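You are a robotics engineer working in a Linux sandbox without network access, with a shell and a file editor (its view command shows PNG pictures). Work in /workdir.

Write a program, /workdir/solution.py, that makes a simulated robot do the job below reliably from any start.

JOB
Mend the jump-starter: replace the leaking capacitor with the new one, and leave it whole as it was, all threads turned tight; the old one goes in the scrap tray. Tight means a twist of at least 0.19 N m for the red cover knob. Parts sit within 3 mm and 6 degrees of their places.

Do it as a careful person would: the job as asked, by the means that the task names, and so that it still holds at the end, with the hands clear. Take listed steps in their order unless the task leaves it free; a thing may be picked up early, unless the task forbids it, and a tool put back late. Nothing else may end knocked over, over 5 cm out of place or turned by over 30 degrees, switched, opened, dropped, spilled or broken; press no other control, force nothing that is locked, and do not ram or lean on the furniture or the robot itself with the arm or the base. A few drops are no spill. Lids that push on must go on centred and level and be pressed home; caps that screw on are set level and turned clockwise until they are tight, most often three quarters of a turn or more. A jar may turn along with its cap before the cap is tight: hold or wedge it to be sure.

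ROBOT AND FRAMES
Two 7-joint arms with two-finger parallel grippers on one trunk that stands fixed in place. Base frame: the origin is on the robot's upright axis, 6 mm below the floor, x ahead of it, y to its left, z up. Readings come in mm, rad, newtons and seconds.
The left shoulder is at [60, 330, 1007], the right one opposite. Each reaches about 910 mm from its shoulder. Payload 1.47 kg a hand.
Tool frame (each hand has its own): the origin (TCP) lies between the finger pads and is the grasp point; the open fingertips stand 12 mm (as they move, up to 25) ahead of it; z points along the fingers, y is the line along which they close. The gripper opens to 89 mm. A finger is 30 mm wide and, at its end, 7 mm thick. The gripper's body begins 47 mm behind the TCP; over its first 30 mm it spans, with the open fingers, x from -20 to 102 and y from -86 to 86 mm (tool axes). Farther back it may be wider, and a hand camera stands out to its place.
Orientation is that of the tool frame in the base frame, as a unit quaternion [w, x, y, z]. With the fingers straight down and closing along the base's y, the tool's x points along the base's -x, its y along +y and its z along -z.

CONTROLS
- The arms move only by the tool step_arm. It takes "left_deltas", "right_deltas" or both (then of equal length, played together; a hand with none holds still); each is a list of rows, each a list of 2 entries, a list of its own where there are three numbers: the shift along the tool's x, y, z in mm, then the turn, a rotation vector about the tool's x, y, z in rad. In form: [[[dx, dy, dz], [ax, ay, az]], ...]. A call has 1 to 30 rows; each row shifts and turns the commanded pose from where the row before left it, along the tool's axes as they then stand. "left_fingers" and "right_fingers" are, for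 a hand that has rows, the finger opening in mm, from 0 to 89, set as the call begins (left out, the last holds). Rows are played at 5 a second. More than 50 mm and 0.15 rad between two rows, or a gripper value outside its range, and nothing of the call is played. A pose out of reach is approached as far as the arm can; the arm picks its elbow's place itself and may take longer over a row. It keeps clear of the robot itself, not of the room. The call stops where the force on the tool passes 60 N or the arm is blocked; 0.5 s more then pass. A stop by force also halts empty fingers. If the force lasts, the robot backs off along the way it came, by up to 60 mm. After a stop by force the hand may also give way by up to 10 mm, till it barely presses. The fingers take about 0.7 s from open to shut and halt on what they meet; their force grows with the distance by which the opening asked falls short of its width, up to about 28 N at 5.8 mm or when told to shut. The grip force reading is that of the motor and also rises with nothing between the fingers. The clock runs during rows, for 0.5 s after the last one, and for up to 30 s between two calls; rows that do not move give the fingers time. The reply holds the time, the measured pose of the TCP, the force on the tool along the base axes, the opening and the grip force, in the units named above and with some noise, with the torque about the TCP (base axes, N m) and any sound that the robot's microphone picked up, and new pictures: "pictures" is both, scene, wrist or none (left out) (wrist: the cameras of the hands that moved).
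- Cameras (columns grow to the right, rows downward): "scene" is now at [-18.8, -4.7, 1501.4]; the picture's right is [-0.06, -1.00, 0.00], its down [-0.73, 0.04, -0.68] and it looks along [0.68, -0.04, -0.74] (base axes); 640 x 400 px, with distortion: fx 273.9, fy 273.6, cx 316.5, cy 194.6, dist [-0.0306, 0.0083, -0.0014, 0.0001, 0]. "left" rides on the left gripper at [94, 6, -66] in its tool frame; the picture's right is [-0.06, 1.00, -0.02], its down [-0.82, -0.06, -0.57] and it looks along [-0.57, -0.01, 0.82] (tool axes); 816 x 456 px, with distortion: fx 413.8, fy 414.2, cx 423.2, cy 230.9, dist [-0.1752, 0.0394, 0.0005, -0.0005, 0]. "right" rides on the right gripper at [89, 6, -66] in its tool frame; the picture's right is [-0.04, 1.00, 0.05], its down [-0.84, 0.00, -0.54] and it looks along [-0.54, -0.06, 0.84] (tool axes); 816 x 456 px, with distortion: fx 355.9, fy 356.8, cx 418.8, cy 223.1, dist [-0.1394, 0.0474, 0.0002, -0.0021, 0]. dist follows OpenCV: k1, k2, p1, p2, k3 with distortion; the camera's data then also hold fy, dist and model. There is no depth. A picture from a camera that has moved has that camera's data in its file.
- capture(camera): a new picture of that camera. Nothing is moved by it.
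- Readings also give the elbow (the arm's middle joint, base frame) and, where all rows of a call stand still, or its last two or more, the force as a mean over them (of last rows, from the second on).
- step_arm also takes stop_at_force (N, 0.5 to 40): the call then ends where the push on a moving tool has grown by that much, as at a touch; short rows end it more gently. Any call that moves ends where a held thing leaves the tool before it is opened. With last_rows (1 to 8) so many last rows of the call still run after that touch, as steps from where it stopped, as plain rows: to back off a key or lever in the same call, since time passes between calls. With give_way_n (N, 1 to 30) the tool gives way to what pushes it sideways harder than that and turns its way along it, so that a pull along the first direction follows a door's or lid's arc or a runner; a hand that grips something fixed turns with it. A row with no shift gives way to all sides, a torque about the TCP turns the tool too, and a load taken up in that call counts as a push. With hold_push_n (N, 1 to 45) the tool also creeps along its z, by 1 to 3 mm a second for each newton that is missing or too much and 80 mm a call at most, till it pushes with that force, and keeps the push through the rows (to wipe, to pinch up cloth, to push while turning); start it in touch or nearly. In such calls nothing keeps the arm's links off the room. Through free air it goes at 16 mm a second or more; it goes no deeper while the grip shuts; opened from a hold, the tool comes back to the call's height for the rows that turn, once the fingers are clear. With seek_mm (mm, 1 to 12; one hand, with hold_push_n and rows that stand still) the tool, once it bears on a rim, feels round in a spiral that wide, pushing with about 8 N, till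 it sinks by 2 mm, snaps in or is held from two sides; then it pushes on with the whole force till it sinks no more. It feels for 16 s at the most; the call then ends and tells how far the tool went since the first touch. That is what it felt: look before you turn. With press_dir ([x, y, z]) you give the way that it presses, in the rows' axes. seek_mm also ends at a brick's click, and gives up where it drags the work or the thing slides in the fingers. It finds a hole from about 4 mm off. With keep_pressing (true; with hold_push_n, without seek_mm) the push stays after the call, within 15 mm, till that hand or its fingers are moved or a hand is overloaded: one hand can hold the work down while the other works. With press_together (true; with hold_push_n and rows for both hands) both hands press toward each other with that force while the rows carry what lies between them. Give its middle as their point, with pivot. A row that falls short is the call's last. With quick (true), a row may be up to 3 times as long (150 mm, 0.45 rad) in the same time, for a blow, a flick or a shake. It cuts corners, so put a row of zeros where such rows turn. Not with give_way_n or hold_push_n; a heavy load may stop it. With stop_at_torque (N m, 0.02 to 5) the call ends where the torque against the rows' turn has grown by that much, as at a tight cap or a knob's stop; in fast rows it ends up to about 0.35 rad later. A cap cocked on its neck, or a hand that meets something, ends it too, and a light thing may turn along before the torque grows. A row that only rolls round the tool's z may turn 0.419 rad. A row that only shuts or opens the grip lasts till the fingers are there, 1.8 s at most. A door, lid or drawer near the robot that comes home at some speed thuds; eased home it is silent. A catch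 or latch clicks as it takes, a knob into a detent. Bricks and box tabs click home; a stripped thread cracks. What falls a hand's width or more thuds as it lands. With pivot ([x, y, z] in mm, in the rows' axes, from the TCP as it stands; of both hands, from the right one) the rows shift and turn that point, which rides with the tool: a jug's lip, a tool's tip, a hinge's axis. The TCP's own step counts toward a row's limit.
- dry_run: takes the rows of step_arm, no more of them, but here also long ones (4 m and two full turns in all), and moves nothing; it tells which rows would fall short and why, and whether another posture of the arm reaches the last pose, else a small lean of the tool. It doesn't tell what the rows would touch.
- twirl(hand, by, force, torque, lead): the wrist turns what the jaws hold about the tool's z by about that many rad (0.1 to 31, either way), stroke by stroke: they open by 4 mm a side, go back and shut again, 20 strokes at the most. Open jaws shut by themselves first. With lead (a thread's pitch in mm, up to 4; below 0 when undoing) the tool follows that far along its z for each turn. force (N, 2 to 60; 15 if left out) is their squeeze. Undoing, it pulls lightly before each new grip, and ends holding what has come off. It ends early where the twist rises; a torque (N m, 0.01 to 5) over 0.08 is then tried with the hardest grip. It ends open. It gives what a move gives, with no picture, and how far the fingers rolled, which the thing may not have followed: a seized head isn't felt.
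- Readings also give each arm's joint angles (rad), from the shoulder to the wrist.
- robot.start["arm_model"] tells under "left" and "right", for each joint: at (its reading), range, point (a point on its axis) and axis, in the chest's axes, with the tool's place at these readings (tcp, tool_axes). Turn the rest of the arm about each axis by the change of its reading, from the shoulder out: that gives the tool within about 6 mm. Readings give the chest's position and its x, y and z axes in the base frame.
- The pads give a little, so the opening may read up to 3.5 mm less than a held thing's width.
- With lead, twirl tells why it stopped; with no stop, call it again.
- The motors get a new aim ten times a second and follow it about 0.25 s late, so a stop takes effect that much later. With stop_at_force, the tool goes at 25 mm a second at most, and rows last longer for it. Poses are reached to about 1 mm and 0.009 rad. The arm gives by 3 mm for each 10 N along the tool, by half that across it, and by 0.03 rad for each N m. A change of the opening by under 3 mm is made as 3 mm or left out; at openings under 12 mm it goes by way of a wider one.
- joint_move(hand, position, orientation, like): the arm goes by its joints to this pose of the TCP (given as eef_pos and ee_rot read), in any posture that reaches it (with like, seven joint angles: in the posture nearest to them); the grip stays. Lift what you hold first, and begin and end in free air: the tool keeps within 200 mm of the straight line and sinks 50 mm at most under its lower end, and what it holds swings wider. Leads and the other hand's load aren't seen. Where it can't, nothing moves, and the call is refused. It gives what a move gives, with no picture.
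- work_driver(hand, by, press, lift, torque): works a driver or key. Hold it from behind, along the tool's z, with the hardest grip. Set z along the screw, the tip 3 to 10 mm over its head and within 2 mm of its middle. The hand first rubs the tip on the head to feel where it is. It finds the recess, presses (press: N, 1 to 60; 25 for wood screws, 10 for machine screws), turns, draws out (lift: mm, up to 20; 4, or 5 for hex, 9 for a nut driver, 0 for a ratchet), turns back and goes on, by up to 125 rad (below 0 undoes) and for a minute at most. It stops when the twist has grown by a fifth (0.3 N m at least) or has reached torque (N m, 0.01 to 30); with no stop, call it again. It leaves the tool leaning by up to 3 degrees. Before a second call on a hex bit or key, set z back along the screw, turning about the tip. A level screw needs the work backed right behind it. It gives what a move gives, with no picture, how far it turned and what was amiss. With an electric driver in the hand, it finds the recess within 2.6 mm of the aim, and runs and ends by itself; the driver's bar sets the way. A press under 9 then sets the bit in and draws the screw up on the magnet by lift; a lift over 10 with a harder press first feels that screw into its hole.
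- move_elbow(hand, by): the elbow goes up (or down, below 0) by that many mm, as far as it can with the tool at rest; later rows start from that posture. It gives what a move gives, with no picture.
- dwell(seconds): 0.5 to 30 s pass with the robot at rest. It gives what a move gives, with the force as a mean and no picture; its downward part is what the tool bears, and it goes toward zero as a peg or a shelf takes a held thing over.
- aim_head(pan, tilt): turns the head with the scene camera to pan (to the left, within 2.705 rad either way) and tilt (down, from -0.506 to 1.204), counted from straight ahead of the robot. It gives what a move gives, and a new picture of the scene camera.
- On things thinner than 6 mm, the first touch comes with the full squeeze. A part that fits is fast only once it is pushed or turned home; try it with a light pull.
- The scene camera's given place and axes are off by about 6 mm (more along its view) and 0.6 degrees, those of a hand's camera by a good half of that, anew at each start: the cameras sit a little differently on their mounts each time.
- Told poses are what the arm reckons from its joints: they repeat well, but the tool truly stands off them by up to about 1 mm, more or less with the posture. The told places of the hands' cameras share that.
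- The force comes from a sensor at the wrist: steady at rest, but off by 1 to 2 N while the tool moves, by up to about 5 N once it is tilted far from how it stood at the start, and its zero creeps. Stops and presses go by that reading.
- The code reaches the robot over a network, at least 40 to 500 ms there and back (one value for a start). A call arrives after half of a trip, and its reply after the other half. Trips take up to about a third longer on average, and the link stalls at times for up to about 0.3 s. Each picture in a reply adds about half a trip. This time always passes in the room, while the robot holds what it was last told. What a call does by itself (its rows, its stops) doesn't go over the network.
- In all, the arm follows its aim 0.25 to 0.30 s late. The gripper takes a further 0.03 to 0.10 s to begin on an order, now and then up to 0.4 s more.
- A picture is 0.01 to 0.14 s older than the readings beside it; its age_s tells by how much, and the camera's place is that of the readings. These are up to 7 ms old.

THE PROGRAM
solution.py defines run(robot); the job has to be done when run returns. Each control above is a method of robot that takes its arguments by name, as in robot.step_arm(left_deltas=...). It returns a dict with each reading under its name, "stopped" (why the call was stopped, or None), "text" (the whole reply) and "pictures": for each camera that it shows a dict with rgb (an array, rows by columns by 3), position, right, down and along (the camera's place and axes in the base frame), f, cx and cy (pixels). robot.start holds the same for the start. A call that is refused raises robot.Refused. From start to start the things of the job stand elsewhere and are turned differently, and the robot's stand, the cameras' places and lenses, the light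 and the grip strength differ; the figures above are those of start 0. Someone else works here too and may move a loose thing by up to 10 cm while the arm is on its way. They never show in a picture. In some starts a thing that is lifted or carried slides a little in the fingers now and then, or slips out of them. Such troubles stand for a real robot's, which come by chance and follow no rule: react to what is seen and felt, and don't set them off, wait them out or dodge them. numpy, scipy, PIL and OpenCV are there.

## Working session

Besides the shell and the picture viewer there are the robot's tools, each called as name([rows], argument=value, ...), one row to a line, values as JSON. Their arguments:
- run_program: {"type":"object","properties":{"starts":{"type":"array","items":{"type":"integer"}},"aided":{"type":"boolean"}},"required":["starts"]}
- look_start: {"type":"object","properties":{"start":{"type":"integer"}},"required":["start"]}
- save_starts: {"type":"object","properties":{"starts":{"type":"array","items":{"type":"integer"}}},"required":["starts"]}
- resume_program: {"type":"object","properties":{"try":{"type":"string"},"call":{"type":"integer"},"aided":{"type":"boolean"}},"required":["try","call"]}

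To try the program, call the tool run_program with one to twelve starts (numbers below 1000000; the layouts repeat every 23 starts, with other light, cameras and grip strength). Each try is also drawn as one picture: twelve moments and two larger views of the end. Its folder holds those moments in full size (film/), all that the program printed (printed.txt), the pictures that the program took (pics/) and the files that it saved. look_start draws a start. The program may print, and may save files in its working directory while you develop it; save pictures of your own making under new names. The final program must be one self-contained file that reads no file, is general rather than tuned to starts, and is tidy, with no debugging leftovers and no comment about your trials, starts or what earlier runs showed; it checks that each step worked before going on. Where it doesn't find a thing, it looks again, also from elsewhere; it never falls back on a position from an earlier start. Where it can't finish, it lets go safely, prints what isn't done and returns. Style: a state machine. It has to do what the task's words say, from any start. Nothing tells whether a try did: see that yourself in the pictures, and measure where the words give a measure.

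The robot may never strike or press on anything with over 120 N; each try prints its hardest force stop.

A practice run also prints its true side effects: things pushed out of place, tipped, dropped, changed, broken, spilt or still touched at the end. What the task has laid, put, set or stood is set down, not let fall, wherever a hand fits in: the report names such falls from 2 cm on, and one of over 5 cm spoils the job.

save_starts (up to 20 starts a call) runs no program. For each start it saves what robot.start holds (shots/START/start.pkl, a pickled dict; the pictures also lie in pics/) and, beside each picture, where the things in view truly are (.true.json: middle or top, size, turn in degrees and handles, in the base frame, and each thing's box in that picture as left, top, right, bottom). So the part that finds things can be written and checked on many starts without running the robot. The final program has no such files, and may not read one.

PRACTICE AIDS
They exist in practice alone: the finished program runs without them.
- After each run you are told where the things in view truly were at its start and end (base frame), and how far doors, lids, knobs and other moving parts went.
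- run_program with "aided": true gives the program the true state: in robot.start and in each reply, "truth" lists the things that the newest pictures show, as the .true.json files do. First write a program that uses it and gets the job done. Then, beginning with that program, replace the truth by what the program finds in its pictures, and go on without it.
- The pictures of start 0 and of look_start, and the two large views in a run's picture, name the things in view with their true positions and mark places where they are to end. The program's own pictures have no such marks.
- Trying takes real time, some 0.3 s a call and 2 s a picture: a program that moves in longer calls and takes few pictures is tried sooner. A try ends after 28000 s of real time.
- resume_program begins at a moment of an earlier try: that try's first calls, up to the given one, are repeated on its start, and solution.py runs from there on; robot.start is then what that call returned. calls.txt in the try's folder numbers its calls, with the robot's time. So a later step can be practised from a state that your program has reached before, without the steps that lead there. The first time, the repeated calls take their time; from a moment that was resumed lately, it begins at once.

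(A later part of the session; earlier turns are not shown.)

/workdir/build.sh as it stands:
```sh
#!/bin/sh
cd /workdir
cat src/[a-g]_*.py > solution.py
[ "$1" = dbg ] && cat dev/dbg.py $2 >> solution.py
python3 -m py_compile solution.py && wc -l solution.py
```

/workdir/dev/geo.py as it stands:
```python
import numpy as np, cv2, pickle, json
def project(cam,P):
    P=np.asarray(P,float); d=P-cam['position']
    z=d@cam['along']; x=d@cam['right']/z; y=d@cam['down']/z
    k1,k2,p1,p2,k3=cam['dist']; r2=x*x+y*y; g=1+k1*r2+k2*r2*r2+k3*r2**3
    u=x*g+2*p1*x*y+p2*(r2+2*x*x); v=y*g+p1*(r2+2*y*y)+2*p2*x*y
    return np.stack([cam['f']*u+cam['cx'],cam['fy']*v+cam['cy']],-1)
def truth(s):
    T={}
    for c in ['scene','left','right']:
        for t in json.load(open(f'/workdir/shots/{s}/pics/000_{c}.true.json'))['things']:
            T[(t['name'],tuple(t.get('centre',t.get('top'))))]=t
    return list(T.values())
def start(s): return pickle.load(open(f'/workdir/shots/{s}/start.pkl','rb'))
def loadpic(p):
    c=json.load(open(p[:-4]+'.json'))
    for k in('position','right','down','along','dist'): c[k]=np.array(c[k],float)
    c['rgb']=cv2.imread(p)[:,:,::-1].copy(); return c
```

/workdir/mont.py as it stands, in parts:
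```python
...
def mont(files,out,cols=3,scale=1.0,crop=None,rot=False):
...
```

run_program(starts=[200,201,202,203,204,205,206,207,208,209])

```text
start 200: the program ran to its end; ended at 541 s after 187 calls; force stops 0; side effects: none; picture: runs/029_start200/film.png
truly, at the start (base frame, mm): capacitor middle [559.0, 54.0, 770.0], turned -144.0 degrees; black cover middle [670.0, -12.0, 803.0], turned -78.0 degrees; red cover knob middle [654.0, 59.0, 833.0], turned -78.0 degrees; red cover knob middle [685.0, -82.0, 833.0], turned -78.0 degrees; jump scrap top [648.0, -196.0, 742.0], turned -98.0 degrees; boxed cell middle [553.0, -315.0, 757.0], turned -68.0 degrees; scrap tray middle [648.0, -196.0, 753.0], turned -98.0 degrees; card pack middle [689.0, -328.0, 750.0], turned -56.0 degrees; shipping label middle [667.0, -504.0, 813.0], turned -90.0 degrees; label feeder middle [700.0, -504.0, 775.0], turned -90.0 degrees; jump-starter case middle [669.0, -12.0, 787.0], turned -78.0 degrees
truly, at the end (base frame, mm): capacitor middle [559.0, 54.0, 770.0], turned -144.0 degrees; black cover middle [670.0, -12.0, 803.0], turned -77.0 degrees; red cover knob middle [638.0, 129.0, 745.0], turned 81.0 degrees; red cover knob middle [594.0, -92.0, 745.0], turned 90.0 degrees; jump scrap top [648.0, -196.0, 742.0], turned -98.0 degrees; shipping label middle [667.0, -504.0, 813.0], turned -90.0 degrees; boxed cell middle [553.0, -315.0, 757.0], turned -68.0 degrees; label feeder middle [700.0, -504.0, 775.0], turned -90.0 degrees; card pack middle [689.0, -328.0, 750.0], turned -56.0 degrees; shipping box left bottom flap middle [669.0, -652.0, 746.0], turned to 0.0 degrees (shut 90.0, open 0.0); scrap tray middle [648.0, -196.0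, 753.0], turned -98.0 degrees; shipping box front bottom flap middle [647.0, -672.0, 740.0], turned to 0.0 degrees (shut 90.0, open 0.0); shipping box left wall middle [732.0, -706.0, 746.0], turned to 2.0 degrees (shut 90.0, open 0.0); shipping box back bottom flap middle [548.0, -785.0, 749.0], turned to 0.0 degrees (shut 90.0, open 0.0)
truly, parts that move: shipping box left bottom flap turns from 90 (shut) to 0 (open) degrees: 0 at the start, 0 to 0 on the way, 0 at the end; shipping box front bottom flap turns from 90 (shut) to 0 (open) degrees: 0 at the start, 0 to 0 on the way, 0 at the end; shipping box left wall turns from 90 (shut) to 0 (open) degrees: 2 at the start, 2 to 2 on the way, 2 at the end; shipping box back bottom flap turns from 90 (shut) to 0 (open) degrees: 0 at the start, 0 to 0 on the way, 0 at the end
remove_cover: no hand gets at the cover
remove_cover: no hand gets at the cover
remove_cover: no hand gets at the cover
remove_cover: no hand gets at the cover
remove_cover: no hand gets at the cover
Not done: the old capacitor is not in the scrap tray; the new capacitor is not fitted; the jump-starter is not closed; the knobs are not tightened; the last check is not passed.

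start 201: the program ran to its end; ended at 989 s after 420 calls; force stops 0; side effects: none; picture: runs/029_start201/film.png
truly, at the start (base frame, mm): capacitor middle [586.0, 105.0, 780.0], turned 139.0 degrees; black cover middle [713.0, 121.0, 813.0], turned -93.0 degrees; red cover knob middle [717.0, 194.0, 844.0], turned -93.0 degrees; red cover knob middle [709.0, 47.0, 844.0], turned -93.0 degrees; jump scrap top [717.0, -70.0, 751.0], turned -79.0 degrees; boxed cell middle [658.0, -219.0, 787.0], turned -93.0 degrees; scrap tray middle [717.0, -70.0, 761.0], turned -79.0 degrees; card pack middle [759.0, -236.0, 758.0], turned -84.0 degrees; jump-starter case middle [712.0, 121.0, 797.0], turned -93.0 degrees
truly, at the end (base frame, mm): black cover middle [713.0, 121.0, 813.0], turned -94.0 degrees; red cover knob middle [717.0, 194.0, 844.0], turned -33.0 degrees; red cover knob middle [707.0, 47.0, 844.0], turned -38.0 degrees; leaking capacitor middle [721.0, -71.0, 784.0], turned -46.0 degrees; jump scrap top [717.0, -70.0, 751.0], turned -79.0 degrees; shipping label middle [753.0, -400.0, 822.0], turned -84.0 degrees; boxed cell middle [658.0, -219.0, 787.0], turned -93.0 degrees; label feeder middle [785.0, -397.0, 785.0], turned -84.0 degrees; shipping box left bottom flap middle [680.0, -631.0, 755.0], turned to 0.0 degrees (shut 90.0, open 0.0); shipping box left wall middle [752.0, -591.0, 755.0], turned to 2.0 degrees (shut 90.0, open 0.0); shipping box front bottom flap middle [691.0, -659.0, 749.0], turned to 0.0 degrees (shut 90.0, open 0.0); card pack middle [759.0, -236.0, 758.0], turned -84.0 degrees; shipping box middle [767.0, -617.0, 749.0], turned -61.0 degrees; shipping box left top flap middle [825.0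, -551.0, 755.0], turned to 0.0 degrees (shut 90.0, open 0.0); jump-starter case middle [711.0, 121.0, 797.0], turned -94.0 degrees
truly, parts that move: shipping box left bottom flap turns from 90 (shut) to 0 (open) degrees: 0 at the start, 0 to 0 on the way, 0 at the end; shipping box left wall turns from 90 (shut) to 0 (open) degrees: 2 at the start, 2 to 2 on the way, 2 at the end; shipping box front bottom flap turns from 90 (shut) to 0 (open) degrees: 0 at the start, 0 to 0 on the way, 0 at the end; shipping box left top flap turns from 90 (shut) to 0 (open) degrees: 0 at the start, 0 to 0 on the way, 0 at the end; shipping box front top flap turns from 90 (shut) to 0 (open) degrees: 0 at the start, 0 to 0 on the way, 0 at the end
The left knob is turned to 0.45 N m.
The right knob is turned to 0.39 N m.
The capacitor is replaced, the jump-starter is closed and the old one is in the scrap tray.

start 202: the program ran to its end; ended at 1028 s after 468 calls; force stops 0; side effects: none; picture: runs/029_start202/film.png
truly, at the start (base frame, mm): capacitor middle [564.0, 39.0, 780.0], turned 143.0 degrees; black cover middle [692.0, 97.0, 815.0], turned -96.0 degrees; red cover knob middle [700.0, 173.0, 847.0], turned -96.0 degrees; red cover knob middle [684.0, 22.0, 847.0], turned -96.0 degrees; jump scrap top [667.0, -120.0, 750.0], turned -74.0 degrees; boxed cell middle [572.0, -254.0, 786.0], turned 70.0 degrees; scrap tray middle [667.0, -120.0, 760.0], turned -74.0 degrees
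truly, at the end (base frame, mm): black cover middle [692.0, 97.0, 815.0], turned -96.0 degrees; red cover knob middle [699.0, 173.0, 847.0], turned 92.0 degrees; red cover knob middle [683.0, 21.0, 847.0], turned -83.0 degrees; leaking capacitor middle [669.0, -119.0, 784.0], turned 143.0 degrees; jump scrap top [667.0, -120.0, 750.0], turned -74.0 degrees; shipping label middle [671.0, -411.0, 821.0], turned -89.0 degrees; label feeder middle [704.0, -411.0, 784.0], turned -89.0 degrees; boxed cell middle [572.0, -254.0, 786.0], turned 70.0 degrees; shipping box left bottom flap middle [556.0, -565.0, 755.0], turned to 0.0 degrees (shut 90.0, open 0.0); shipping box left wall middle [637.0, -580.0, 755.0], turned to 2.0 degrees (shut 90.0, open 0.0); shipping box front bottom flap middle [547.0, -594.0, 748.0], turned to 0.0 degrees (shut 90.0, open 0.0); card pack middle [667.0, -255.0, 759.0], turned -99.0 degrees; shipping box middle [632.0, -610.0, 748.0], turned -101.0 degrees; shipping box left top flap middle [719.0, -595.0, 755.0], turned to 0.0 degrees (shut 90.0, open 0.0); shipping box back bottom flap middle [520.0, -741.0, 757.0], turned to 0.0 degrees (shut 90.0, open 0.0); shipping box back wall middle [605.0, -757.0, 757.0], turned to 178.0 degrees (shut 90.0, open 0.0)
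truly, parts that move: shipping box left bottom flap turns from 90 (shut) to 0 (open) degrees: 0 at the start, 0 to 0 on the way, 0 at the end; shipping box left wall turns from 90 (shut) to 0 (open) degrees: 2 at the start, 2 to 2 on the way, 2 at the end; shipping box front bottom flap turns from 90 (shut) to 0 (open) degrees: 0 at the start, 0 to 0 on the way, 0 at the end; shipping box left top flap turns from 90 (shut) to 0 (open) degrees: 0 at the start, 0 to 0 on the way, 0 at the end; shipping box front top flap turns from 90 (shut) to 0 (open) degrees: 0 at the start, 0 to 0 on the way, 0 at the end; shipping box back bottom flap turns from 90 (shut) to 0 (open) degrees: 0 at the start, 0 to 0 on the way, 0 at the end; shipping box back wall turns from 90 (shut) to 0 (open) degrees: 178 at the start, 178 to 178 on the way, 178 at the end
fit_capacitor: the new capacitor does not sit in its place
fit_knob: the left knob has slipped out of the fingers
The left knob is turned to 0.41 N m.
The right knob is turned to 0.39 N m.
The capacitor is replaced, the jump-starter is closed and the old one is in the scrap tray.

start 203: the program ran to its end; ended at 802 s after 395 calls; force stops 0; side effects: none; picture: runs/029_start203/film.png
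truly, at the start (base frame, mm): capacitor middle [607.0, 80.0, 779.0], turned -96.0 degrees; black cover middle [689.0, 136.0, 809.0], turned -93.0 degrees; red cover knob middle [692.0, 203.0, 837.0], turned -93.0 degrees; red cover knob middle [686.0, 70.0, 837.0], turned -93.0 degrees; jump scrap top [677.0, -82.0, 753.0], turned -79.0 degrees; boxed cell middle [588.0, -210.0, 768.0], turned -92.0 degrees; scrap tray middle [677.0, -82.0, 764.0], turned -79.0 degrees; card pack middle [729.0, -243.0, 760.0], turned -50.0 degrees; shipping label middle [717.0, -379.0, 824.0], turned -84.0 degrees
truly, at the end (base frame, mm): black cover middle [688.0, 137.0, 809.0], turned -93.0 degrees; red cover knob middle [692.0, 203.0, 837.0], turned 5.0 degrees; red cover knob middle [684.0, 70.0, 837.0], turned -9.0 degrees; leaking capacitor middle [679.0, -83.0, 783.0], turned -64.0 degrees; jump scrap top [677.0, -82.0, 753.0], turned -79.0 degrees; shipping label middle [717.0, -379.0, 824.0], turned -84.0 degrees; shipping box left bottom flap middle [652.0, -507.0, 758.0], turned to 0.0 degrees (shut 90.0, open 0.0); shipping box front bottom flap middle [630.0, -527.0, 751.0], turned to 0.0 degrees (shut 90.0, open 0.0); label feeder middle [749.0, -376.0, 787.0], turned -84.0 degrees; shipping box left wall middle [715.0, -560.0, 758.0], turned to 2.0 degrees (shut 90.0, open 0.0); boxed cell middle [588.0, -210.0, 768.0], turned -92.0 degrees; shipping box back bottom flap middle [533.0, -641.0, 760.0], turned to 0.0 degrees (shut 90.0, open 0.0); shipping box right bottom flap middle [516.0, -667.0, 754.0], turned to -0.0 degrees (shut 90.0, open 0.0); card pack middle [729.0, -243.0, 760.0], turned -50.0 degrees; shipping box back wall middle [598.0, -697.0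, 760.0], turned to 178.0 degrees (shut 90.0, open 0.0); shipping box left top flap middle [778.0, -614.0, 758.0], turned to 0.0 degrees (shut 90.0, open 0.0)
truly, parts that move: shipping box left bottom flap turns from 90 (shut) to 0 (open) degrees: 0 at the start, 0 to 0 on the way, 0 at the end; shipping box front bottom flap turns from 90 (shut) to 0 (open) degrees: 0 at the start, 0 to 0 on the way, 0 at the end; shipping box left wall turns from 90 (shut) to 0 (open) degrees: 2 at the start, 2 to 2 on the way, 2 at the end; shipping box back bottom flap turns from 90 (shut) to 0 (open) degrees: 0 at the start, 0 to 0 on the way, 0 at the end; shipping box right bottom flap turns from 90 (shut) to 0 (open) degrees: -0 at the start, -0 to -0 on the way, -0 at the end; shipping box back wall turns from 90 (shut) to 0 (open) degrees: 178 at the start, 178 to 178 on the way, 178 at the end; shipping box left top flap turns from 90 (shut) to 0 (open) degrees: 0 at the start, 0 to 0 on the way, 0 at the end
fit_capacitor: the new capacitor is not where it was
The left knob is turned to 0.43 N m.
The right knob is turned to 0.42 N m.
The capacitor is replaced, the jump-starter is closed and the old one is in the scrap tray.

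start 204: the program ran to its end; ended at 727 s after 355 calls; force stops 0; side effects: none; picture: runs/029_start204/film.png
truly, at the start (base frame, mm): capacitor middle [553.0, 125.0, 775.0], turned 20.0 degrees; black cover middle [693.0, 158.0, 811.0], turned -90.0 degrees; red cover knob middle [693.0, 236.0, 843.0], turned -90.0 degrees; red cover knob middle [692.0, 81.0, 843.0], turned -90.0 degrees; jump scrap top [667.0, -47.0, 745.0], turned -87.0 degrees; boxed cell middle [583.0, -204.0, 759.0], turned -103.0 degrees; scrap tray middle [667.0, -47.0, 755.0], turned -87.0 degrees
truly, at the end (base frame, mm): black cover middle [692.0, 158.0, 811.0], turned -90.0 degrees; red cover knob middle [692.0, 236.0, 843.0], turned 23.0 degrees; red cover knob middle [691.0, 80.0, 843.0], turned -19.0 degrees; leaking capacitor middle [666.0, -46.0, 779.0], turned -13.0 degrees; jump scrap top [667.0, -47.0, 745.0], turned -87.0 degrees; shipping label middle [703.0, -363.0, 816.0], turned -87.0 degrees; label feeder middle [735.0, -361.0, 778.0], turned -87.0 degrees; shipping box left bottom flap middle [664.0, -573.0, 749.0], turned to 0.0 degrees (shut 90.0, open 0.0); shipping box front bottom flap middle [669.0, -603.0, 743.0], turned to 0.0 degrees (shut 90.0, open 0.0); boxed cell middle [583.0, -204.0, 759.0], turned -103.0 degrees; shipping box left wall middle [744.0, -550.0, 749.0], turned to 2.0 degrees (shut 90.0, open 0.0); card pack middle [669.0, -195.0, 753.0], turned -99.0 degrees; shipping box left top flap middle [823.0, -527.0, 749.0], turned to 0.0 degrees (shut 90.0, open 0.0); jump-starter case middle [690.0, 158.0, 793.0], turned -90.0 degrees; shipping box back bottom flap middle [711.0, -747.0, 752.0], turned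 to 0.0 degrees (shut 90.0, open 0.0); shipping box back wall middle [794.0, -723.0, 752.0], turned to 178.0 degrees (shut 90.0, open 0.0)
truly, parts that move: shipping box left bottom flap turns from 90 (shut) to 0 (open) degrees: 0 at the start, 0 to 0 on the way, 0 at the end; shipping box front bottom flap turns from 90 (shut) to 0 (open) degrees: 0 at the start, 0 to 0 on the way, 0 at the end; shipping box left wall turns from 90 (shut) to 0 (open) degrees: 2 at the start, 2 to 2 on the way, 2 at the end; shipping box left top flap turns from 90 (shut) to 0 (open) degrees: 0 at the start, 0 to 0 on the way, 0 at the end; shipping box back bottom flap turns from 90 (shut) to 0 (open) degrees: 0 at the start, 0 to 0 on the way, 0 at the end; shipping box front top flap turns from 90 (shut) to 0 (open) degrees: 0 at the start, 0 to 0 on the way, 0 at the end; shipping box back wall turns from 90 (shut) to 0 (open) degrees: 178 at the start, 178 to 178 on the way, 178 at the end
The left knob is turned to 0.48 N m.
The right knob is turned to 0.41 N m.
The capacitor is replaced, the jump-starter is closed and the old one is in the scrap tray.

start 205: the program ran to its end; ended at 1000 s after 433 calls; force stops 0; side effects: none; picture: runs/029_start205/film.png
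truly, at the start (base frame, mm): capacitor middle [551.0, 212.0, 776.0], turned 26.0 degrees; black cover middle [666.0, 186.0, 808.0], turned -81.0 degrees; red cover knob middle [655.0, 255.0, 837.0], turned -81.0 degrees; red cover knob middle [677.0, 118.0, 837.0], turned -81.0 degrees; jump scrap top [653.0, 10.0, 749.0], turned -88.0 degrees; scrap tray middle [653.0, 10.0, 760.0], turned -88.0 degrees; boxed cell middle [591.0, -242.0, 766.0], turned -82.0 degrees; card pack middle [740.0, -149.0, 758.0], turned -60.0 degrees; jump-starter case middle [665.0, 186.0, 793.0], turned -81.0 degrees; shipping label middle [712.0, -302.0, 820.0], turned -84.0 degrees; label feeder middle [744.0, -299.0, 783.0], turned -84.0 degrees
truly, at the end (base frame, mm): black cover middle [666.0, 187.0, 808.0], turned -81.0 degrees; red cover knob middle [654.0, 255.0, 837.0], turned 76.0 degrees; red cover knob middle [677.0, 118.0, 837.0], turned 80.0 degrees; leaking capacitor middle [656.0, 12.0, 780.0], turned 92.0 degrees; jump scrap top [653.0, 9.0, 749.0], turned -88.0 degrees; shipping box left bottom flap middle [651.0, -455.0, 754.0], turned to 0.0 degrees (shut 90.0, open 0.0); shipping box front bottom flap middle [637.0, -482.0, 747.0], turned to 0.0 degrees (shut 90.0, open 0.0); shipping label middle [712.0, -302.0, 820.0], turned -84.0 degrees; boxed cell middle [591.0, -242.0, 766.0], turned -82.0 degrees; shipping box left wall middle [729.0, -484.0, 754.0], turned to 2.0 degrees (shut 90.0, open 0.0); shipping box back bottom flap middle [585.0, -622.0, 756.0], turned to 0.0 degrees (shut 90.0, open 0.0); label feeder middle [744.0, -299.0, 783.0], turned -84.0 degrees; shipping box right bottom flap middle [578.0, -652.0, 750.0], turned to -0.0 degrees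 (shut 90.0, open 0.0); shipping box back wall middle [666.0, -652.0, 756.0], turned to 178.0 degrees (shut 90.0, open 0.0); jump-starter case middle [664.0, 186.0, 793.0], turned -80.0 degrees; shipping box left top flap middle [806.0, -512.0, 754.0], turned to 0.0 degrees (shut 90.0, open 0.0)
truly, parts that move: shipping box left bottom flap turns from 90 (shut) to 0 (open) degrees: 0 at the start, 0 to 0 on the way, 0 at the end; shipping box front bottom flap turns from 90 (shut) to 0 (open) degrees: 0 at the start, 0 to 0 on the way, 0 at the end; shipping box left wall turns from 90 (shut) to 0 (open) degrees: 2 at the start, 2 to 2 on the way, 2 at the end; shipping box back bottom flap turns from 90 (shut) to 0 (open) degrees: 0 at the start, 0 to 0 on the way, 0 at the end; shipping box right bottom flap turns from 90 (shut) to 0 (open) degrees: -0 at the start, -0 to -0 on the way, -0 at the end; shipping box back wall turns from 90 (shut) to 0 (open) degrees: 178 at the start, 178 to 178 on the way, 178 at the end; shipping box left top flap turns from 90 (shut) to 0 (open) degrees: 0 at the start, 0 to 0 on the way, 0 at the end
fit_knob: the left knob is not where it was
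The left knob is turned to 0.36 N m.
The right knob is turned to 0.38 N m.
The capacitor is replaced, the jump-starter is closed and the old one is in the scrap tray.

start 206: the program ran to its end; ended at 820 s after 387 calls; force stops 0; side effects: none; picture: runs/029_start206/film.png
truly, at the start (base frame, mm): capacitor middle [687.0, 97.0, 783.0], turned 125.0 degrees; black cover middle [661.0, -42.0, 818.0], turned -89.0 degrees; red cover knob middle [659.0, 34.0, 850.0], turned -89.0 degrees; red cover knob middle [663.0, -118.0, 850.0], turned -89.0 degrees; jump scrap top [631.0, -257.0, 753.0], turned -103.0 degrees; scrap tray middle [631.0, -257.0, 763.0], turned -103.0 degrees; boxed cell middle [522.0, -430.0, 767.0], turned -84.0 degrees; jump-starter case middle [660.0, -42.0, 801.0], turned -89.0 degrees; card pack middle [665.0, -386.0, 761.0], turned -73.0 degrees
truly, at the end (base frame, mm): black cover middle [662.0, -41.0, 818.0], turned -88.0 degrees; red cover knob middle [659.0, 34.0, 850.0], turned 98.0 degrees; red cover knob middle [663.0, -118.0, 850.0], turned 67.0 degrees; leaking capacitor middle [631.0, -256.0, 787.0], turned -127.0 degrees; jump scrap top [631.0, -257.0, 753.0], turned -103.0 degrees; shipping label middle [618.0, -544.0, 825.0], turned -95.0 degrees; boxed cell middle [522.0, -430.0, 767.0], turned -84.0 degrees; label feeder middle [651.0, -547.0, 787.0], turned -95.0 degrees; card pack middle [665.0, -386.0, 761.0], turned -73.0 degrees; scrap tray middle [631.0, -257.0, 763.0], turned -103.0 degrees; shipping box left wall middle [641.0, -738.0, 758.0], turned to 2.0 degrees (shut 90.0, open 0.0); shipping box left bottom flap middle [559.0, -752.0, 758.0], turned to 0.0 degrees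 (shut 90.0, open 0.0); leaflet middle [838.0, -176.0, 882.0], turned -95.0 degrees; shipping box left top flap middle [722.0, -723.0, 758.0], turned to 0.0 degrees (shut 90.0, open 0.0); shipping box front bottom flap middle [561.0, -782.0, 751.0], turned to 0.0 degrees (shut 90.0, open 0.0)
truly, parts that move: shipping box left wall turns from 90 (shut) to 0 (open) degrees: 2 at the start, 2 to 2 on the way, 2 at the end; shipping box left bottom flap turns from 90 (shut) to 0 (open) degrees: 0 at the start, 0 to 0 on the way, 0 at the end; shipping box left top flap turns from 90 (shut) to 0 (open) degrees: 0 at the start, 0 to 0 on the way, 0 at the end; shipping box front bottom flap turns from 90 (shut) to 0 (open) degrees: 0 at the start, 0 to 0 on the way, 0 at the end; shipping box front top flap turns from 90 (shut) to 0 (open) degrees: 0 at the start, 0 to 0 on the way, 0 at the end
The right knob is turned to 0.42 N m.
The left knob is turned to 0.39 N m.
The capacitor is replaced, the jump-starter is closed and the old one is in the scrap tray.

start 207: the program ran to its end; ended at 995 s after 431 calls; force stops 0; side effects: none; picture: runs/029_start207/film.png
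truly, at the start (base frame, mm): capacitor middle [600.0, 201.0, 776.0], turned 130.0 degrees; black cover middle [708.0, 67.0, 807.0], turned -99.0 degrees; red cover knob middle [719.0, 134.0, 836.0], turned -99.0 degrees; red cover knob middle [698.0, -1.0, 836.0], turned -99.0 degrees; jump scrap top [695.0, -126.0, 750.0], turned -77.0 degrees; boxed cell middle [641.0, -345.0, 766.0], turned -117.0 degrees; scrap tray middle [695.0, -126.0, 760.0], turned -77.0 degrees; card pack middle [729.0, -243.0, 757.0], turned -54.0 degrees; jump-starter case middle [707.0, 67.0, 792.0], turned -99.0 degrees; shipping label middle [756.0, -420.0, 821.0], turned -85.0 degrees
truly, at the end (base frame, mm): black cover middle [708.0, 68.0, 807.0], turned -100.0 degrees; red cover knob middle [720.0, 135.0, 836.0], turned -36.0 degrees; red cover knob middle [696.0, 0.0, 836.0], turned -103.0 degrees; leaking capacitor middle [693.0, -124.0, 780.0], turned 110.0 degrees; jump scrap top [695.0, -126.0, 750.0], turned -77.0 degrees; boxed cell middle [641.0, -345.0, 766.0], turned -117.0 degrees; shipping label middle [756.0, -420.0, 821.0], turned -85.0 degrees; label feeder middle [789.0, -417.0, 784.0], turned -85.0 degrees; card pack middle [729.0, -243.0, 757.0], turned -54.0 degrees; shipping box left bottom flap middle [668.0, -667.0, 754.0], turned to 0.0 degrees (shut 90.0, open 0.0); shipping box left wall middle [741.0, -630.0, 754.0], turned to 2.0 degrees (shut 90.0, open 0.0); shipping box front bottom flap middle [678.0, -696.0, 748.0], turned to 0.0 degrees (shut 90.0, open 0.0); shipping box left top flap middle [815.0, -593.0, 754.0], turned to 0.0 degrees (shut 90.0, open 0.0); shipping box middle [755.0, -657.0, 748.0], turned -63.0 degrees; scrap tray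 middle [695.0, -126.0, 760.0], turned -77.0 degrees; shipping box front top flap middle [832.0, -618.0, 748.0], turned to 0.0 degrees (shut 90.0, open 0.0)
truly, parts that move: shipping box left bottom flap turns from 90 (shut) to 0 (open) degrees: 0 at the start, 0 to 0 on the way, 0 at the end; shipping box left wall turns from 90 (shut) to 0 (open) degrees: 2 at the start, 2 to 2 on the way, 2 at the end; shipping box front bottom flap turns from 90 (shut) to 0 (open) degrees: 0 at the start, 0 to 0 on the way, 0 at the end; shipping box left top flap turns from 90 (shut) to 0 (open) degrees: 0 at the start, 0 to 0 on the way, 0 at the end; shipping box front top flap turns from 90 (shut) to 0 (open) degrees: 0 at the start, 0 to 0 on the way, 0 at the end
The left knob is turned to 0.40 N m.
The right knob is turned to 0.43 N m.
The capacitor is replaced, the jump-starter is closed and the old one is in the scrap tray.

start 208: the program ran to its end; ended at 766 s after 362 calls; force stops 0; side effects: none; picture: runs/029_start208/film.png
truly, at the start (base frame, mm): capacitor middle [804.0, 196.0, 770.0], turned 20.0 degrees; black cover middle [703.0, 151.0, 801.0], turned -76.0 degrees; red cover knob middle [687.0, 216.0, 829.0], turned -76.0 degrees; red cover knob middle [720.0, 86.0, 829.0], turned -76.0 degrees; jump scrap top [689.0, -44.0, 744.0], turned -73.0 degrees; boxed cell middle [605.0, -167.0, 758.0], turned -76.0 degrees; scrap tray middle [689.0, -44.0, 755.0], turned -73.0 degrees; shipping label middle [733.0, -331.0, 816.0], turned -85.0 degrees; card pack middle [739.0, -158.0, 753.0], turned -132.0 degrees; label feeder middle [766.0, -328.0, 778.0], turned -85.0 degrees
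truly, at the end (base frame, mm): black cover middle [702.0, 150.0, 801.0], turned -77.0 degrees; red cover knob middle [687.0, 216.0, 829.0], turned -84.0 degrees; red cover knob middle [717.0, 86.0, 829.0], turned -62.0 degrees; leaking capacitor middle [687.0, -43.0, 774.0], turned 128.0 degrees; jump scrap top [689.0, -44.0, 744.0], turned -73.0 degrees; shipping label middle [733.0, -331.0, 816.0], turned -85.0 degrees; shipping box front bottom flap middle [711.0, -500.0, 742.0], turned to 0.0 degrees (shut 90.0, open 0.0); shipping box left bottom flap middle [734.0, -480.0, 749.0], turned to 0.0 degrees (shut 90.0, open 0.0); shipping box back bottom flap middle [612.0, -612.0, 752.0], turned to 0.0 degrees (shut 90.0, open 0.0); label feeder middle [766.0, -328.0, 778.0], turned -85.0 degrees; shipping box right bottom flap middle [594.0, -637.0, 745.0], turned to -0.0 degrees (shut 90.0, open 0.0); shipping box left wall middle [796.0, -535.0, 749.0], turned to 2.0 degrees (shut 90.0, open 0.0); boxed cell middle [605.0, -167.0, 758.0], turned -76.0 degrees; shipping box back wall middle [676.0, -669.0, 752.0], turned to 178.0 degrees (shut 90.0, open 0.0); jump-starter case middle [701.0, 150.0, 786.0], turned -77.0 degrees; card pack middle [739.0, -158.0, 753.0], turned -132.0 degrees
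truly, parts that move: shipping box front bottom flap turns from 90 (shut) to 0 (open) degrees: 0 at the start, 0 to 0 on the way, 0 at the end; shipping box left bottom flap turns from 90 (shut) to 0 (open) degrees: 0 at the start, 0 to 0 on the way, 0 at the end; shipping box back bottom flap turns from 90 (shut) to 0 (open) degrees: 0 at the start, 0 to 0 on the way, 0 at the end; shipping box right bottom flap turns from 90 (shut) to 0 (open) degrees: -0 at the start, -0 to -0 on the way, -0 at the end; shipping box left wall turns from 90 (shut) to 0 (open) degrees: 2 at the start, 2 to 2 on the way, 2 at the end; shipping box back wall turns from 90 (shut) to 0 (open) degrees: 178 at the start, 178 to 178 on the way, 178 at the end
The left knob is turned to 0.41 N m.
The right knob is turned to 0.43 N m.
The capacitor is replaced, the jump-starter is closed and the old one is in the scrap tray.

start 209: the program ran to its end; ended at 399 s after 211 calls; force stops 0; side effects: jump knob0 on the floor; jump case was pushed out of place; picture: runs/029_start209/film.png
truly, at the start (base frame, mm): capacitor middle [552.0, 8.0, 763.0], turned -42.0 degrees; black cover middle [643.0, 9.0, 794.0], turned -89.0 degrees; red cover knob middle [641.0, 76.0, 822.0], turned -89.0 degrees; red cover knob middle [644.0, -58.0, 822.0], turned -89.0 degrees; jump scrap top [624.0, -173.0, 737.0], turned -81.0 degrees; jump-starter case middle [642.0, 9.0, 779.0], turned -89.0 degrees; boxed cell middle [567.0, -319.0, 753.0], turned -93.0 degrees; scrap tray middle [624.0, -173.0, 748.0], turned -81.0 degrees; leaflet middle [830.0, 11.0, 866.0], turned -90.0 degrees; card pack middle [692.0, -362.0, 746.0], turned -128.0 degrees
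truly, at the end (base frame, mm): capacitor middle [540.0, 11.0, 763.0], turned -50.0 degrees; black cover middle [588.0, -21.0, 794.0], turned -121.0 degrees; red cover knob middle [643.0, 333.0, 1.0], turned -44.0 degrees; red cover knob middle [554.0, -78.0, 822.0], turned -89.0 degrees; jump scrap top [624.0, -173.0, 737.0], turned -81.0 degrees; shipping label middle [647.0, -494.0, 809.0], turned -90.0 degrees; label feeder middle [680.0, -493.0, 771.0], turned -90.0 degrees; boxed cell middle [567.0, -319.0, 753.0], turned -93.0 degrees; card pack middle [692.0, -362.0, 746.0], turned -128.0 degrees; shipping box left bottom flap middle [553.0, -666.0, 742.0], turned to 0.0 degrees (shut 90.0, open 0.0); shipping box front bottom flap middle [532.0, -688.0, 735.0], turned to 0.0 degrees (shut 90.0, open 0.0); scrap tray middle [624.0, -173.0, 748.0], turned -81.0 degrees; shipping box left wall middle [620.0, -713.0, 742.0], turned to 2.0 degrees (shut 90.0, open 0.0); shipping box left top flap middle [688.0, -760.0, 742.0], turned to 0.0 degrees (shut 90.0, open 0.0)
truly, parts that move: shipping box left bottom flap turns from 90 (shut) to 0 (open) degrees: 0 at the start, 0 to 0 on the way, 0 at the end; shipping box front bottom flap turns from 90 (shut) to 0 (open) degrees: 0 at the start, 0 to 0 on the way, 0 at the end; shipping box left wall turns from 90 (shut) to 0 (open) degrees: 2 at the start, 2 to 2 on the way, 2 at the end; shipping box left top flap turns from 90 (shut) to 0 (open) degrees: 0 at the start, 0 to 0 on the way, 0 at the end; shipping box front top flap turns from 90 (shut) to 0 (open) degrees: 0 at the start, 0 to 0 on the way, 0 at the end
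remove_knob: the left knob has slipped out of the fingers
put_right: the left knob is not to be seen
put_right: the left knob is not where it was
put_right: the left knob finds no footing
recover: the left knob finds no footing
recover: the left knob finds no footing
recover: the left knob finds no footing
recover: the left knob finds no footing
recover: the left knob finds no footing
Not done: the old capacitor is not in the scrap tray; the new capacitor is not fitted; the jump-starter is not closed; the knobs are not tightened; the last check is not passed.
```

View /workdir/runs/029_start209/film.png

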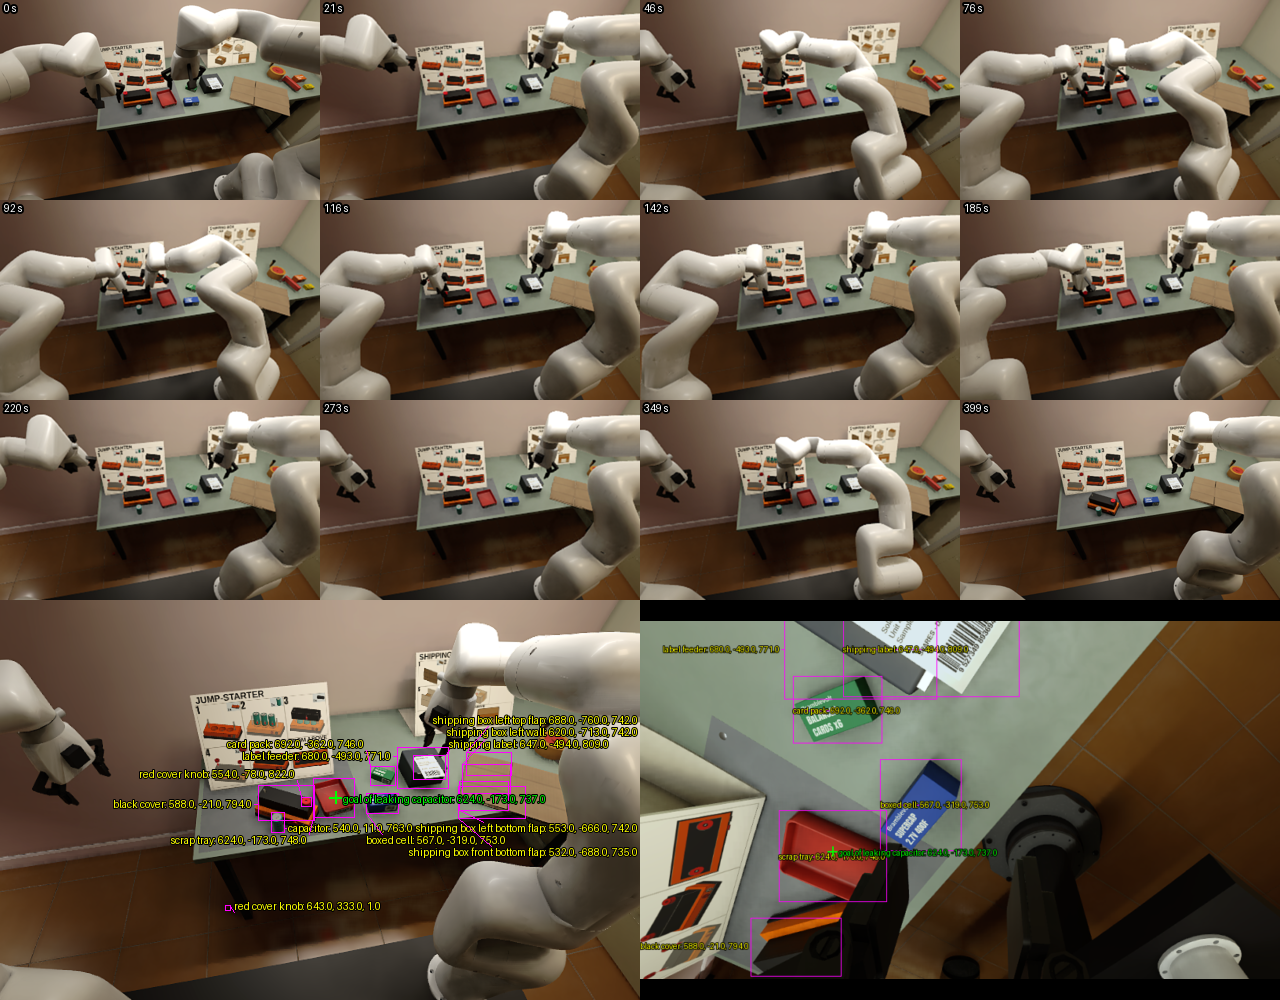

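```bash
cd /workdir && ls runs/029_start209 runs/029_start209/pics | head -120 | tr '\n' ' '; echo; cut -c1-200 runs/029_start209/calls.txt | sed -n '60,215p' | awk '{print substr($0,1,110)}' | head -60; cat dev/ds.py dev/t8.py mont.py
```

```text
runs/029_start209: calls.txt film film.png pics printed.txt solution.py  runs/029_start209/pics: 000_left.json 000_left.png 000_right.json 000_right.png 000_scene.json 000_scene.png 005_right.json 005_right.png 008_right.json 008_right.png 012_left.json 012_left.png 014_left.json 014_left.png 016_left.json 016_left.png 019_left.json 019_left.png 022_left.json 022_left.png 024_left.json 024_left.png 028_right.json 028_right.png 031_right.json 031_right.png 033_right.json 033_right.png 035_right.json 035_right.png 039_left.json 039_left.png 042_left.json 042_left.png 047_right.json 047_right.png 090_left.json 090_left.png 094_left.json 094_left.png 135_right.json 135_right.png 137_right.json 137_right.png 141_left.json 141_left.png 143_left.json 143_left.png 146_right.json 146_right.png 149_right.json 149_right.png 152_left.json 152_left.png 154_left.json 154_left.png 158_right.json 158_right.png 160_right.json 160_right.png 163_left.json 163_left.png 165_left.json 165_left.png 169_right.json 169_right.png 171_right.json 171_right.png 174_left.json 174_left.png 176_left.json 176_left.png 180_right.json 180_right.png 183_right.json 183_right.png 185_right.json 185_right.png 189_right.json 189_right.png 191_right.json 191_right.png 194_left.json 194_left.png 196_left.json 196_left.png 200_right.json 200_right.png 203_right.json 203_right.png 205_right.json 205_right.png 207_right.json 207_right.png 210_right.json 210_right.png 
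60 101.6 s step_arm
61 102.5 s step_arm
62 103.4 s step_arm
63 104.3 s step_arm
64 105.2 s step_arm
65 106.2 s step_arm
66 107.0 s step_arm
67 109.3 s step_arm
68 110.6 s step_arm
69 113.1 s step_arm
70 116.4 s step_arm
71 117.5 s step_arm
72 118.9 s step_arm
73 119.1 s capture
74 125.9 s step_arm
75 126.8 s step_arm
76 126.9 s capture
77 128.1 s step_arm
78 129.4 s step_arm
79 131.3 s step_arm
80 135.0 s step_arm
81 138.8 s step_arm
82 142.3 s step_arm
83 146.0 s step_arm
84 149.5 s step_arm
85 153.4 s step_arm
86 157.1 s step_arm
87 161.1 s step_arm
88 164.6 s step_arm
89 168.3 s step_arm
90 172.0 s step_arm
91 175.8 s step_arm
92 179.5 s step_arm
93 181.1 s step_arm
94 185.2 s step_arm
95 188.7 s step_arm
96 190.2 s step_arm
97 191.7 s step_arm
98 193.2 s step_arm
99 194.7 s step_arm
100 196.2 s step_arm
101 197.7 s step_arm
102 199.8 s step_arm
103 201.1 s step_arm
104 202.9 s step_arm
105 204.2 s step_arm
106 205.5 s step_arm
107 207.8 s step_arm
108 210.7 s step_arm
109 210.8 s capture
110 213.4 s step_arm
111 213.5 s capture
112 216.9 s step_arm
113 219.6 s step_arm
114 219.7 s capture
115 221.5 s step_arm
116 221.6 s capture
117 227.4 s step_arm
118 231.0 s step_arm
119 231.2 s capture
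import glob,json,time,sys,pickle,os
for _f in sorted(glob.glob('/workdir/src/?_*.py')): exec(compile(open(_f).read(),_f,'exec'))
sys.path.insert(0,'/workdir'); sys.path.insert(0,'/workdir/dev')
from mont import mont
from geo import loadpic
np.set_printoptions(precision=2,suppress=True,linewidth=200)
KN={'left knob':KNOB,'right knob':KNOB,'cover':COVER,'new capacitor':CAPACITOR,'leaking capacitor':LEAKING,'scrap tray':TRAY}
TN={'left knob':'red cover knob','right knob':'red cover knob','cover':'black cover','new capacitor':'capacitor'}
def draw(view,things,within=2):
    im=np.nan_to_num(view.raw*view.camera.gain,nan=90).clip(0,255).astype(np.uint8)[:,:,::-1].copy()
    for t in things:
        for s,p,tg in t.outlines(view):
            for u in view.project(t.place(p)): cv2.circle(im,tuple(np.int32(np.clip(u,-1e4,1e4)*16)),18,(0,255,0),-1,cv2.LINE_AA,4)
        for e in find_edges(t,[view],within):
            for u in e.pixels: cv2.circle(im,tuple(np.int32(u*16)),12,(255,0,0),-1,cv2.LINE_AA,4)
    return im
def crop(im,u,r,s=245):
    u=np.clip(np.array(u),-100,[im.shape[1]+100,im.shape[0]+100]).astype(int)+500; im=np.pad(im,((500,500),(500,500),(0,0)))
    return cv2.resize(im[u[1]-r:u[1]+r,u[0]-r:u[0]+r],(s,s),interpolation=cv2.INTER_AREA if 2*r>s else cv2.INTER_CUBIC)
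class Run:
    def __init__(s,d):
        s.d=d; s.M=pickle.load(open(d+'/meta.pkl','rb')); s.cams={}
        for m,f in zip(s.M,sorted([f for f in glob.glob(d+'/pics/*.png') if '/000_' not in f and 'scene' not in f],key=lambda f:int(f.split('/')[-1].split('_')[0]))):
            m['f']=f
            c=s.cams.setdefault(m['side'],Camera()); c.mount,c.gain=m['mount'],m['gain']
        s.case=[m['case'] for m in s.M if m['case']][-1]
    def view(s,m,held=True):
        f=m['f']
        tcp,axes=m['tool']; hid=[tcp+h@axes.T for h in finger_hulls(m['gap'])]
        if held and m['hold'] and m['hold'][0]==m['side']:
            t=s.held(m); hid+=[t.place(x.corners) for x in t.solids]
        return View(loadpic(f),s.cams[m['side']],hid)
    def held(s,m):
        _,name,ahead,below,turn=m['hold'][:5]; p=Pose.of_tool(*m['tool'])
        return Thing(KN[name].solids,p.point+turn_z(p.heading)@[ahead,0,-below],p.heading-turn,s.case[2])
    def work(s,m,views):
        o,y,sc=m['case'] if m['case'] and 'survey' not in m['why'] else s.case
        w=Workplace(Thing(device_solids({0:0,1:0}),o,y,sc),views); P={p.name:p for p in w.parts}
        if m['fitted'] is not None:
            w.fitted={P[n] for n,r in m['fitted']}; w.seat=m['seat']
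            for n,r in m['fitted']: P[n].rise=r
            for n,o,y,sc in m['loose']: P[n].thing=Thing(P[n].kind.solids,o,y,sc)
        return w
def true(m,name,near):
    c=[t for t in m['truth'] if t['name']==TN.get(name,name)]
    return c and min(c,key=lambda t:np.linalg.norm(np.array(t['centre'][:2])-near[:2]))
exec(open('/workdir/dev/ds.py').read())
from multiprocessing import Pool
class L: readings={'left_ee_rot':[0,0,1,0],'right_ee_rot':[0,0,1,0],'left_eef_pos':[0,0,0],'right_eef_pos':[0,0,0]}
def setup(d,state):
    R=Run(d); S=[m for m in R.M if 'survey' in m['why']][-12:]; V=[R.view(m) for m in S]
    H=Hands(L); H.work=R.work([m for m in R.M if state in m['why']][0],V); return H
def plot(H,pts=()):
    w=H.work; im=cv2.cvtColor(np.uint8((w.room>0)*60+(w.room>45)*40),cv2.COLOR_GRAY2BGR)
    for b in w.blocks(): im[b.beside(BENCH)<0]=(0,0,min(255,100+int(b.top[2]-w.bench_z)*2))
    for p,c in pts:
        i=np.round((p-BENCH[0,0])[:2]/3).astype(int); im[i[0],i[1]]=c
    return im[::-1,::-1].copy()
import sys,cv2,numpy as np
def mont(files,out,cols=3,scale=1.0,crop=None,rot=False):
    ims=[]
    for f in files:
        im=cv2.imread(f) if isinstance(f,str) else f
        if crop: im=im[crop[1]:crop[3],crop[0]:crop[2]]
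        if rot: im=im[::-1,::-1].copy()
        im=cv2.resize(im,None,fx=scale,fy=scale,interpolation=cv2.INTER_CUBIC if scale>1 else cv2.INTER_AREA)
        ims.append(im)
    h=max(i.shape[0] for i in ims); w=max(i.shape[1] for i in ims)
    rows=(len(ims)+cols-1)//cols
    M=np.zeros((rows*h,cols*w,3),np.uint8)
    for k,i in enumerate(ims):
        M[k//cols*h:k//cols*h+i.shape[0],k%cols*w:k%cols*w+i.shape[1]]=i
    cv2.imwrite(out,M)
```

```bash
cd /workdir && cp -r src src_v029 && ./build.sh dbg && python3 - <<'E'
import sys; sys.path.insert(0,'.')
from mont import mont
d='runs/029_start209/pics/'
mont([d+f+'.png' for f in ['180_right','183_right','185_right','200_right','203_right','205_right','207_right','210_right','196_left']],'/tmp/a.png',3,0.5)
E
```

```text
1846 solution.py
```

View /tmp/a.png

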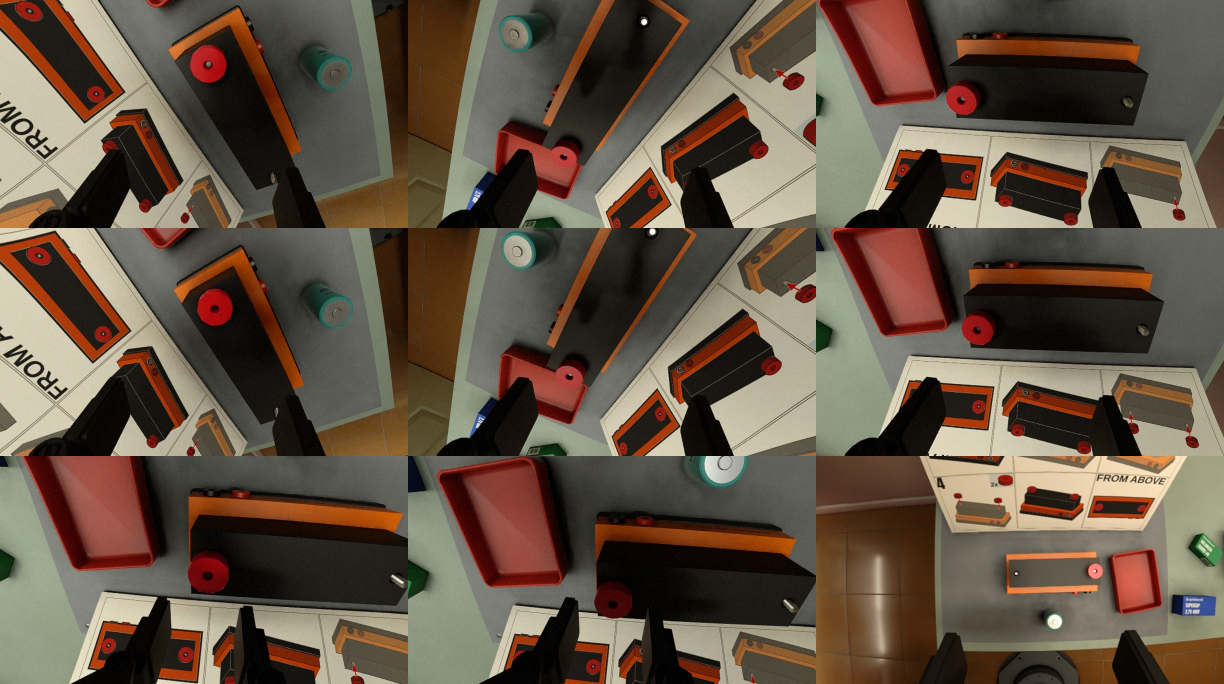

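run_program(starts=[200,209], aided=true)

```text
start 200: the program ran to its end; ended at 535 s after 188 calls; force stops 0; side effects: none; picture: runs/030_start200/film.png
truly, at the start (base frame, mm): capacitor middle [559.0, 54.0, 770.0], turned -144.0 degrees; black cover middle [670.0, -12.0, 803.0], turned -78.0 degrees; red cover knob middle [654.0, 59.0, 833.0], turned -78.0 degrees; red cover knob middle [685.0, -82.0, 833.0], turned -78.0 degrees; jump scrap top [648.0, -196.0, 742.0], turned -98.0 degrees; boxed cell middle [553.0, -315.0, 757.0], turned -68.0 degrees; scrap tray middle [648.0, -196.0, 753.0], turned -98.0 degrees; card pack middle [689.0, -328.0, 750.0], turned -56.0 degrees; shipping label middle [667.0, -504.0, 813.0], turned -90.0 degrees; label feeder middle [700.0, -504.0, 775.0], turned -90.0 degrees; jump-starter case middle [669.0, -12.0, 787.0], turned -78.0 degrees
truly, at the end (base frame, mm): capacitor middle [559.0, 54.0, 770.0], turned -144.0 degrees; black cover middle [670.0, -12.0, 803.0], turned -77.0 degrees; red cover knob middle [637.0, 130.0, 745.0], turned 84.0 degrees; red cover knob middle [595.0, -92.0, 745.0], turned 88.0 degrees; jump scrap top [648.0, -196.0, 742.0], turned -98.0 degrees; shipping label middle [667.0, -504.0, 813.0], turned -90.0 degrees; boxed cell middle [553.0, -315.0, 757.0], turned -68.0 degrees; label feeder middle [700.0, -504.0, 775.0], turned -90.0 degrees; card pack middle [689.0, -328.0, 750.0], turned -56.0 degrees; shipping box left bottom flap middle [669.0, -652.0, 746.0], turned to 0.0 degrees (shut 90.0, open 0.0); scrap tray middle [648.0, -196.0, 753.0], turned -98.0 degrees; shipping box front bottom flap middle [647.0, -672.0, 740.0], turned to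 0.0 degrees (shut 90.0, open 0.0); shipping box left wall middle [732.0, -706.0, 746.0], turned to 2.0 degrees (shut 90.0, open 0.0); shipping box back bottom flap middle [548.0, -785.0, 749.0], turned to 0.0 degrees (shut 90.0, open 0.0)
truly, parts that move: shipping box left bottom flap turns from 90 (shut) to 0 (open) degrees: 0 at the start, 0 to 0 on the way, 0 at the end; shipping box front bottom flap turns from 90 (shut) to 0 (open) degrees: 0 at the start, 0 to 0 on the way, 0 at the end; shipping box left wall turns from 90 (shut) to 0 (open) degrees: 2 at the start, 2 to 2 on the way, 2 at the end; shipping box back bottom flap turns from 90 (shut) to 0 (open) degrees: 0 at the start, 0 to 0 on the way, 0 at the end

start 209: the program ran to its end; ended at 786 s after 401 calls; force stops 0; side effects: none; picture: runs/030_start209/film.png
truly, at the start (base frame, mm): capacitor middle [552.0, 8.0, 763.0], turned -42.0 degrees; black cover middle [643.0, 9.0, 794.0], turned -89.0 degrees; red cover knob middle [641.0, 76.0, 822.0], turned -89.0 degrees; red cover knob middle [644.0, -58.0, 822.0], turned -89.0 degrees; jump scrap top [624.0, -173.0, 737.0], turned -81.0 degrees; jump-starter case middle [642.0, 9.0, 779.0], turned -89.0 degrees; boxed cell middle [567.0, -319.0, 753.0], turned -93.0 degrees; scrap tray middle [624.0, -173.0, 748.0], turned -81.0 degrees; leaflet middle [830.0, 11.0, 866.0], turned -90.0 degrees; card pack middle [692.0, -362.0, 746.0], turned -128.0 degrees
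truly, at the end (base frame, mm): black cover middle [644.0, 10.0, 794.0], turned -90.0 degrees; red cover knob middle [644.0, 78.0, 822.0], turned 6.0 degrees; red cover knob middle [643.0, -56.0, 822.0], turned 8.0 degrees; leaking capacitor middle [627.0, -171.0, 767.0], turned 107.0 degrees; jump scrap top [625.0, -172.0, 737.0], turned -81.0 degrees; shipping label middle [647.0, -494.0, 809.0], turned -90.0 degrees; label feeder middle [680.0, -493.0, 771.0], turned -90.0 degrees; boxed cell middle [567.0, -319.0, 753.0], turned -93.0 degrees; card pack middle [692.0, -362.0, 746.0], turned -128.0 degrees; shipping box left bottom flap middle [553.0, -666.0, 742.0], turned to 0.0 degrees (shut 90.0, open 0.0); shipping box front bottom flap middle [532.0, -688.0, 735.0], turned to 0.0 degrees (shut 90.0, open 0.0); scrap tray middle [625.0, -172.0, 748.0], turned -81.0 degrees; shipping box left wall middle [620.0, -713.0, 742.0], turned to 2.0 degrees (shut 90.0, open 0.0); shipping box left top flap middle [688.0, -760.0, 742.0], turned to 0.0 degrees (shut 90.0, open 0.0)
truly, parts that move: shipping box left bottom flap turns from 90 (shut) to 0 (open) degrees: 0 at the start, 0 to 0 on the way, 0 at the end; shipping box front bottom flap turns from 90 (shut) to 0 (open) degrees: 0 at the start, 0 to 0 on the way, 0 at the end; shipping box left wall turns from 90 (shut) to 0 (open) degrees: 2 at the start, 2 to 2 on the way, 2 at the end; shipping box left top flap turns from 90 (shut) to 0 (open) degrees: 0 at the start, 0 to 0 on the way, 0 at the end; shipping box front top flap turns from 90 (shut) to 0 (open) degrees: 0 at the start, 0 to 0 on the way, 0 at the end
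```

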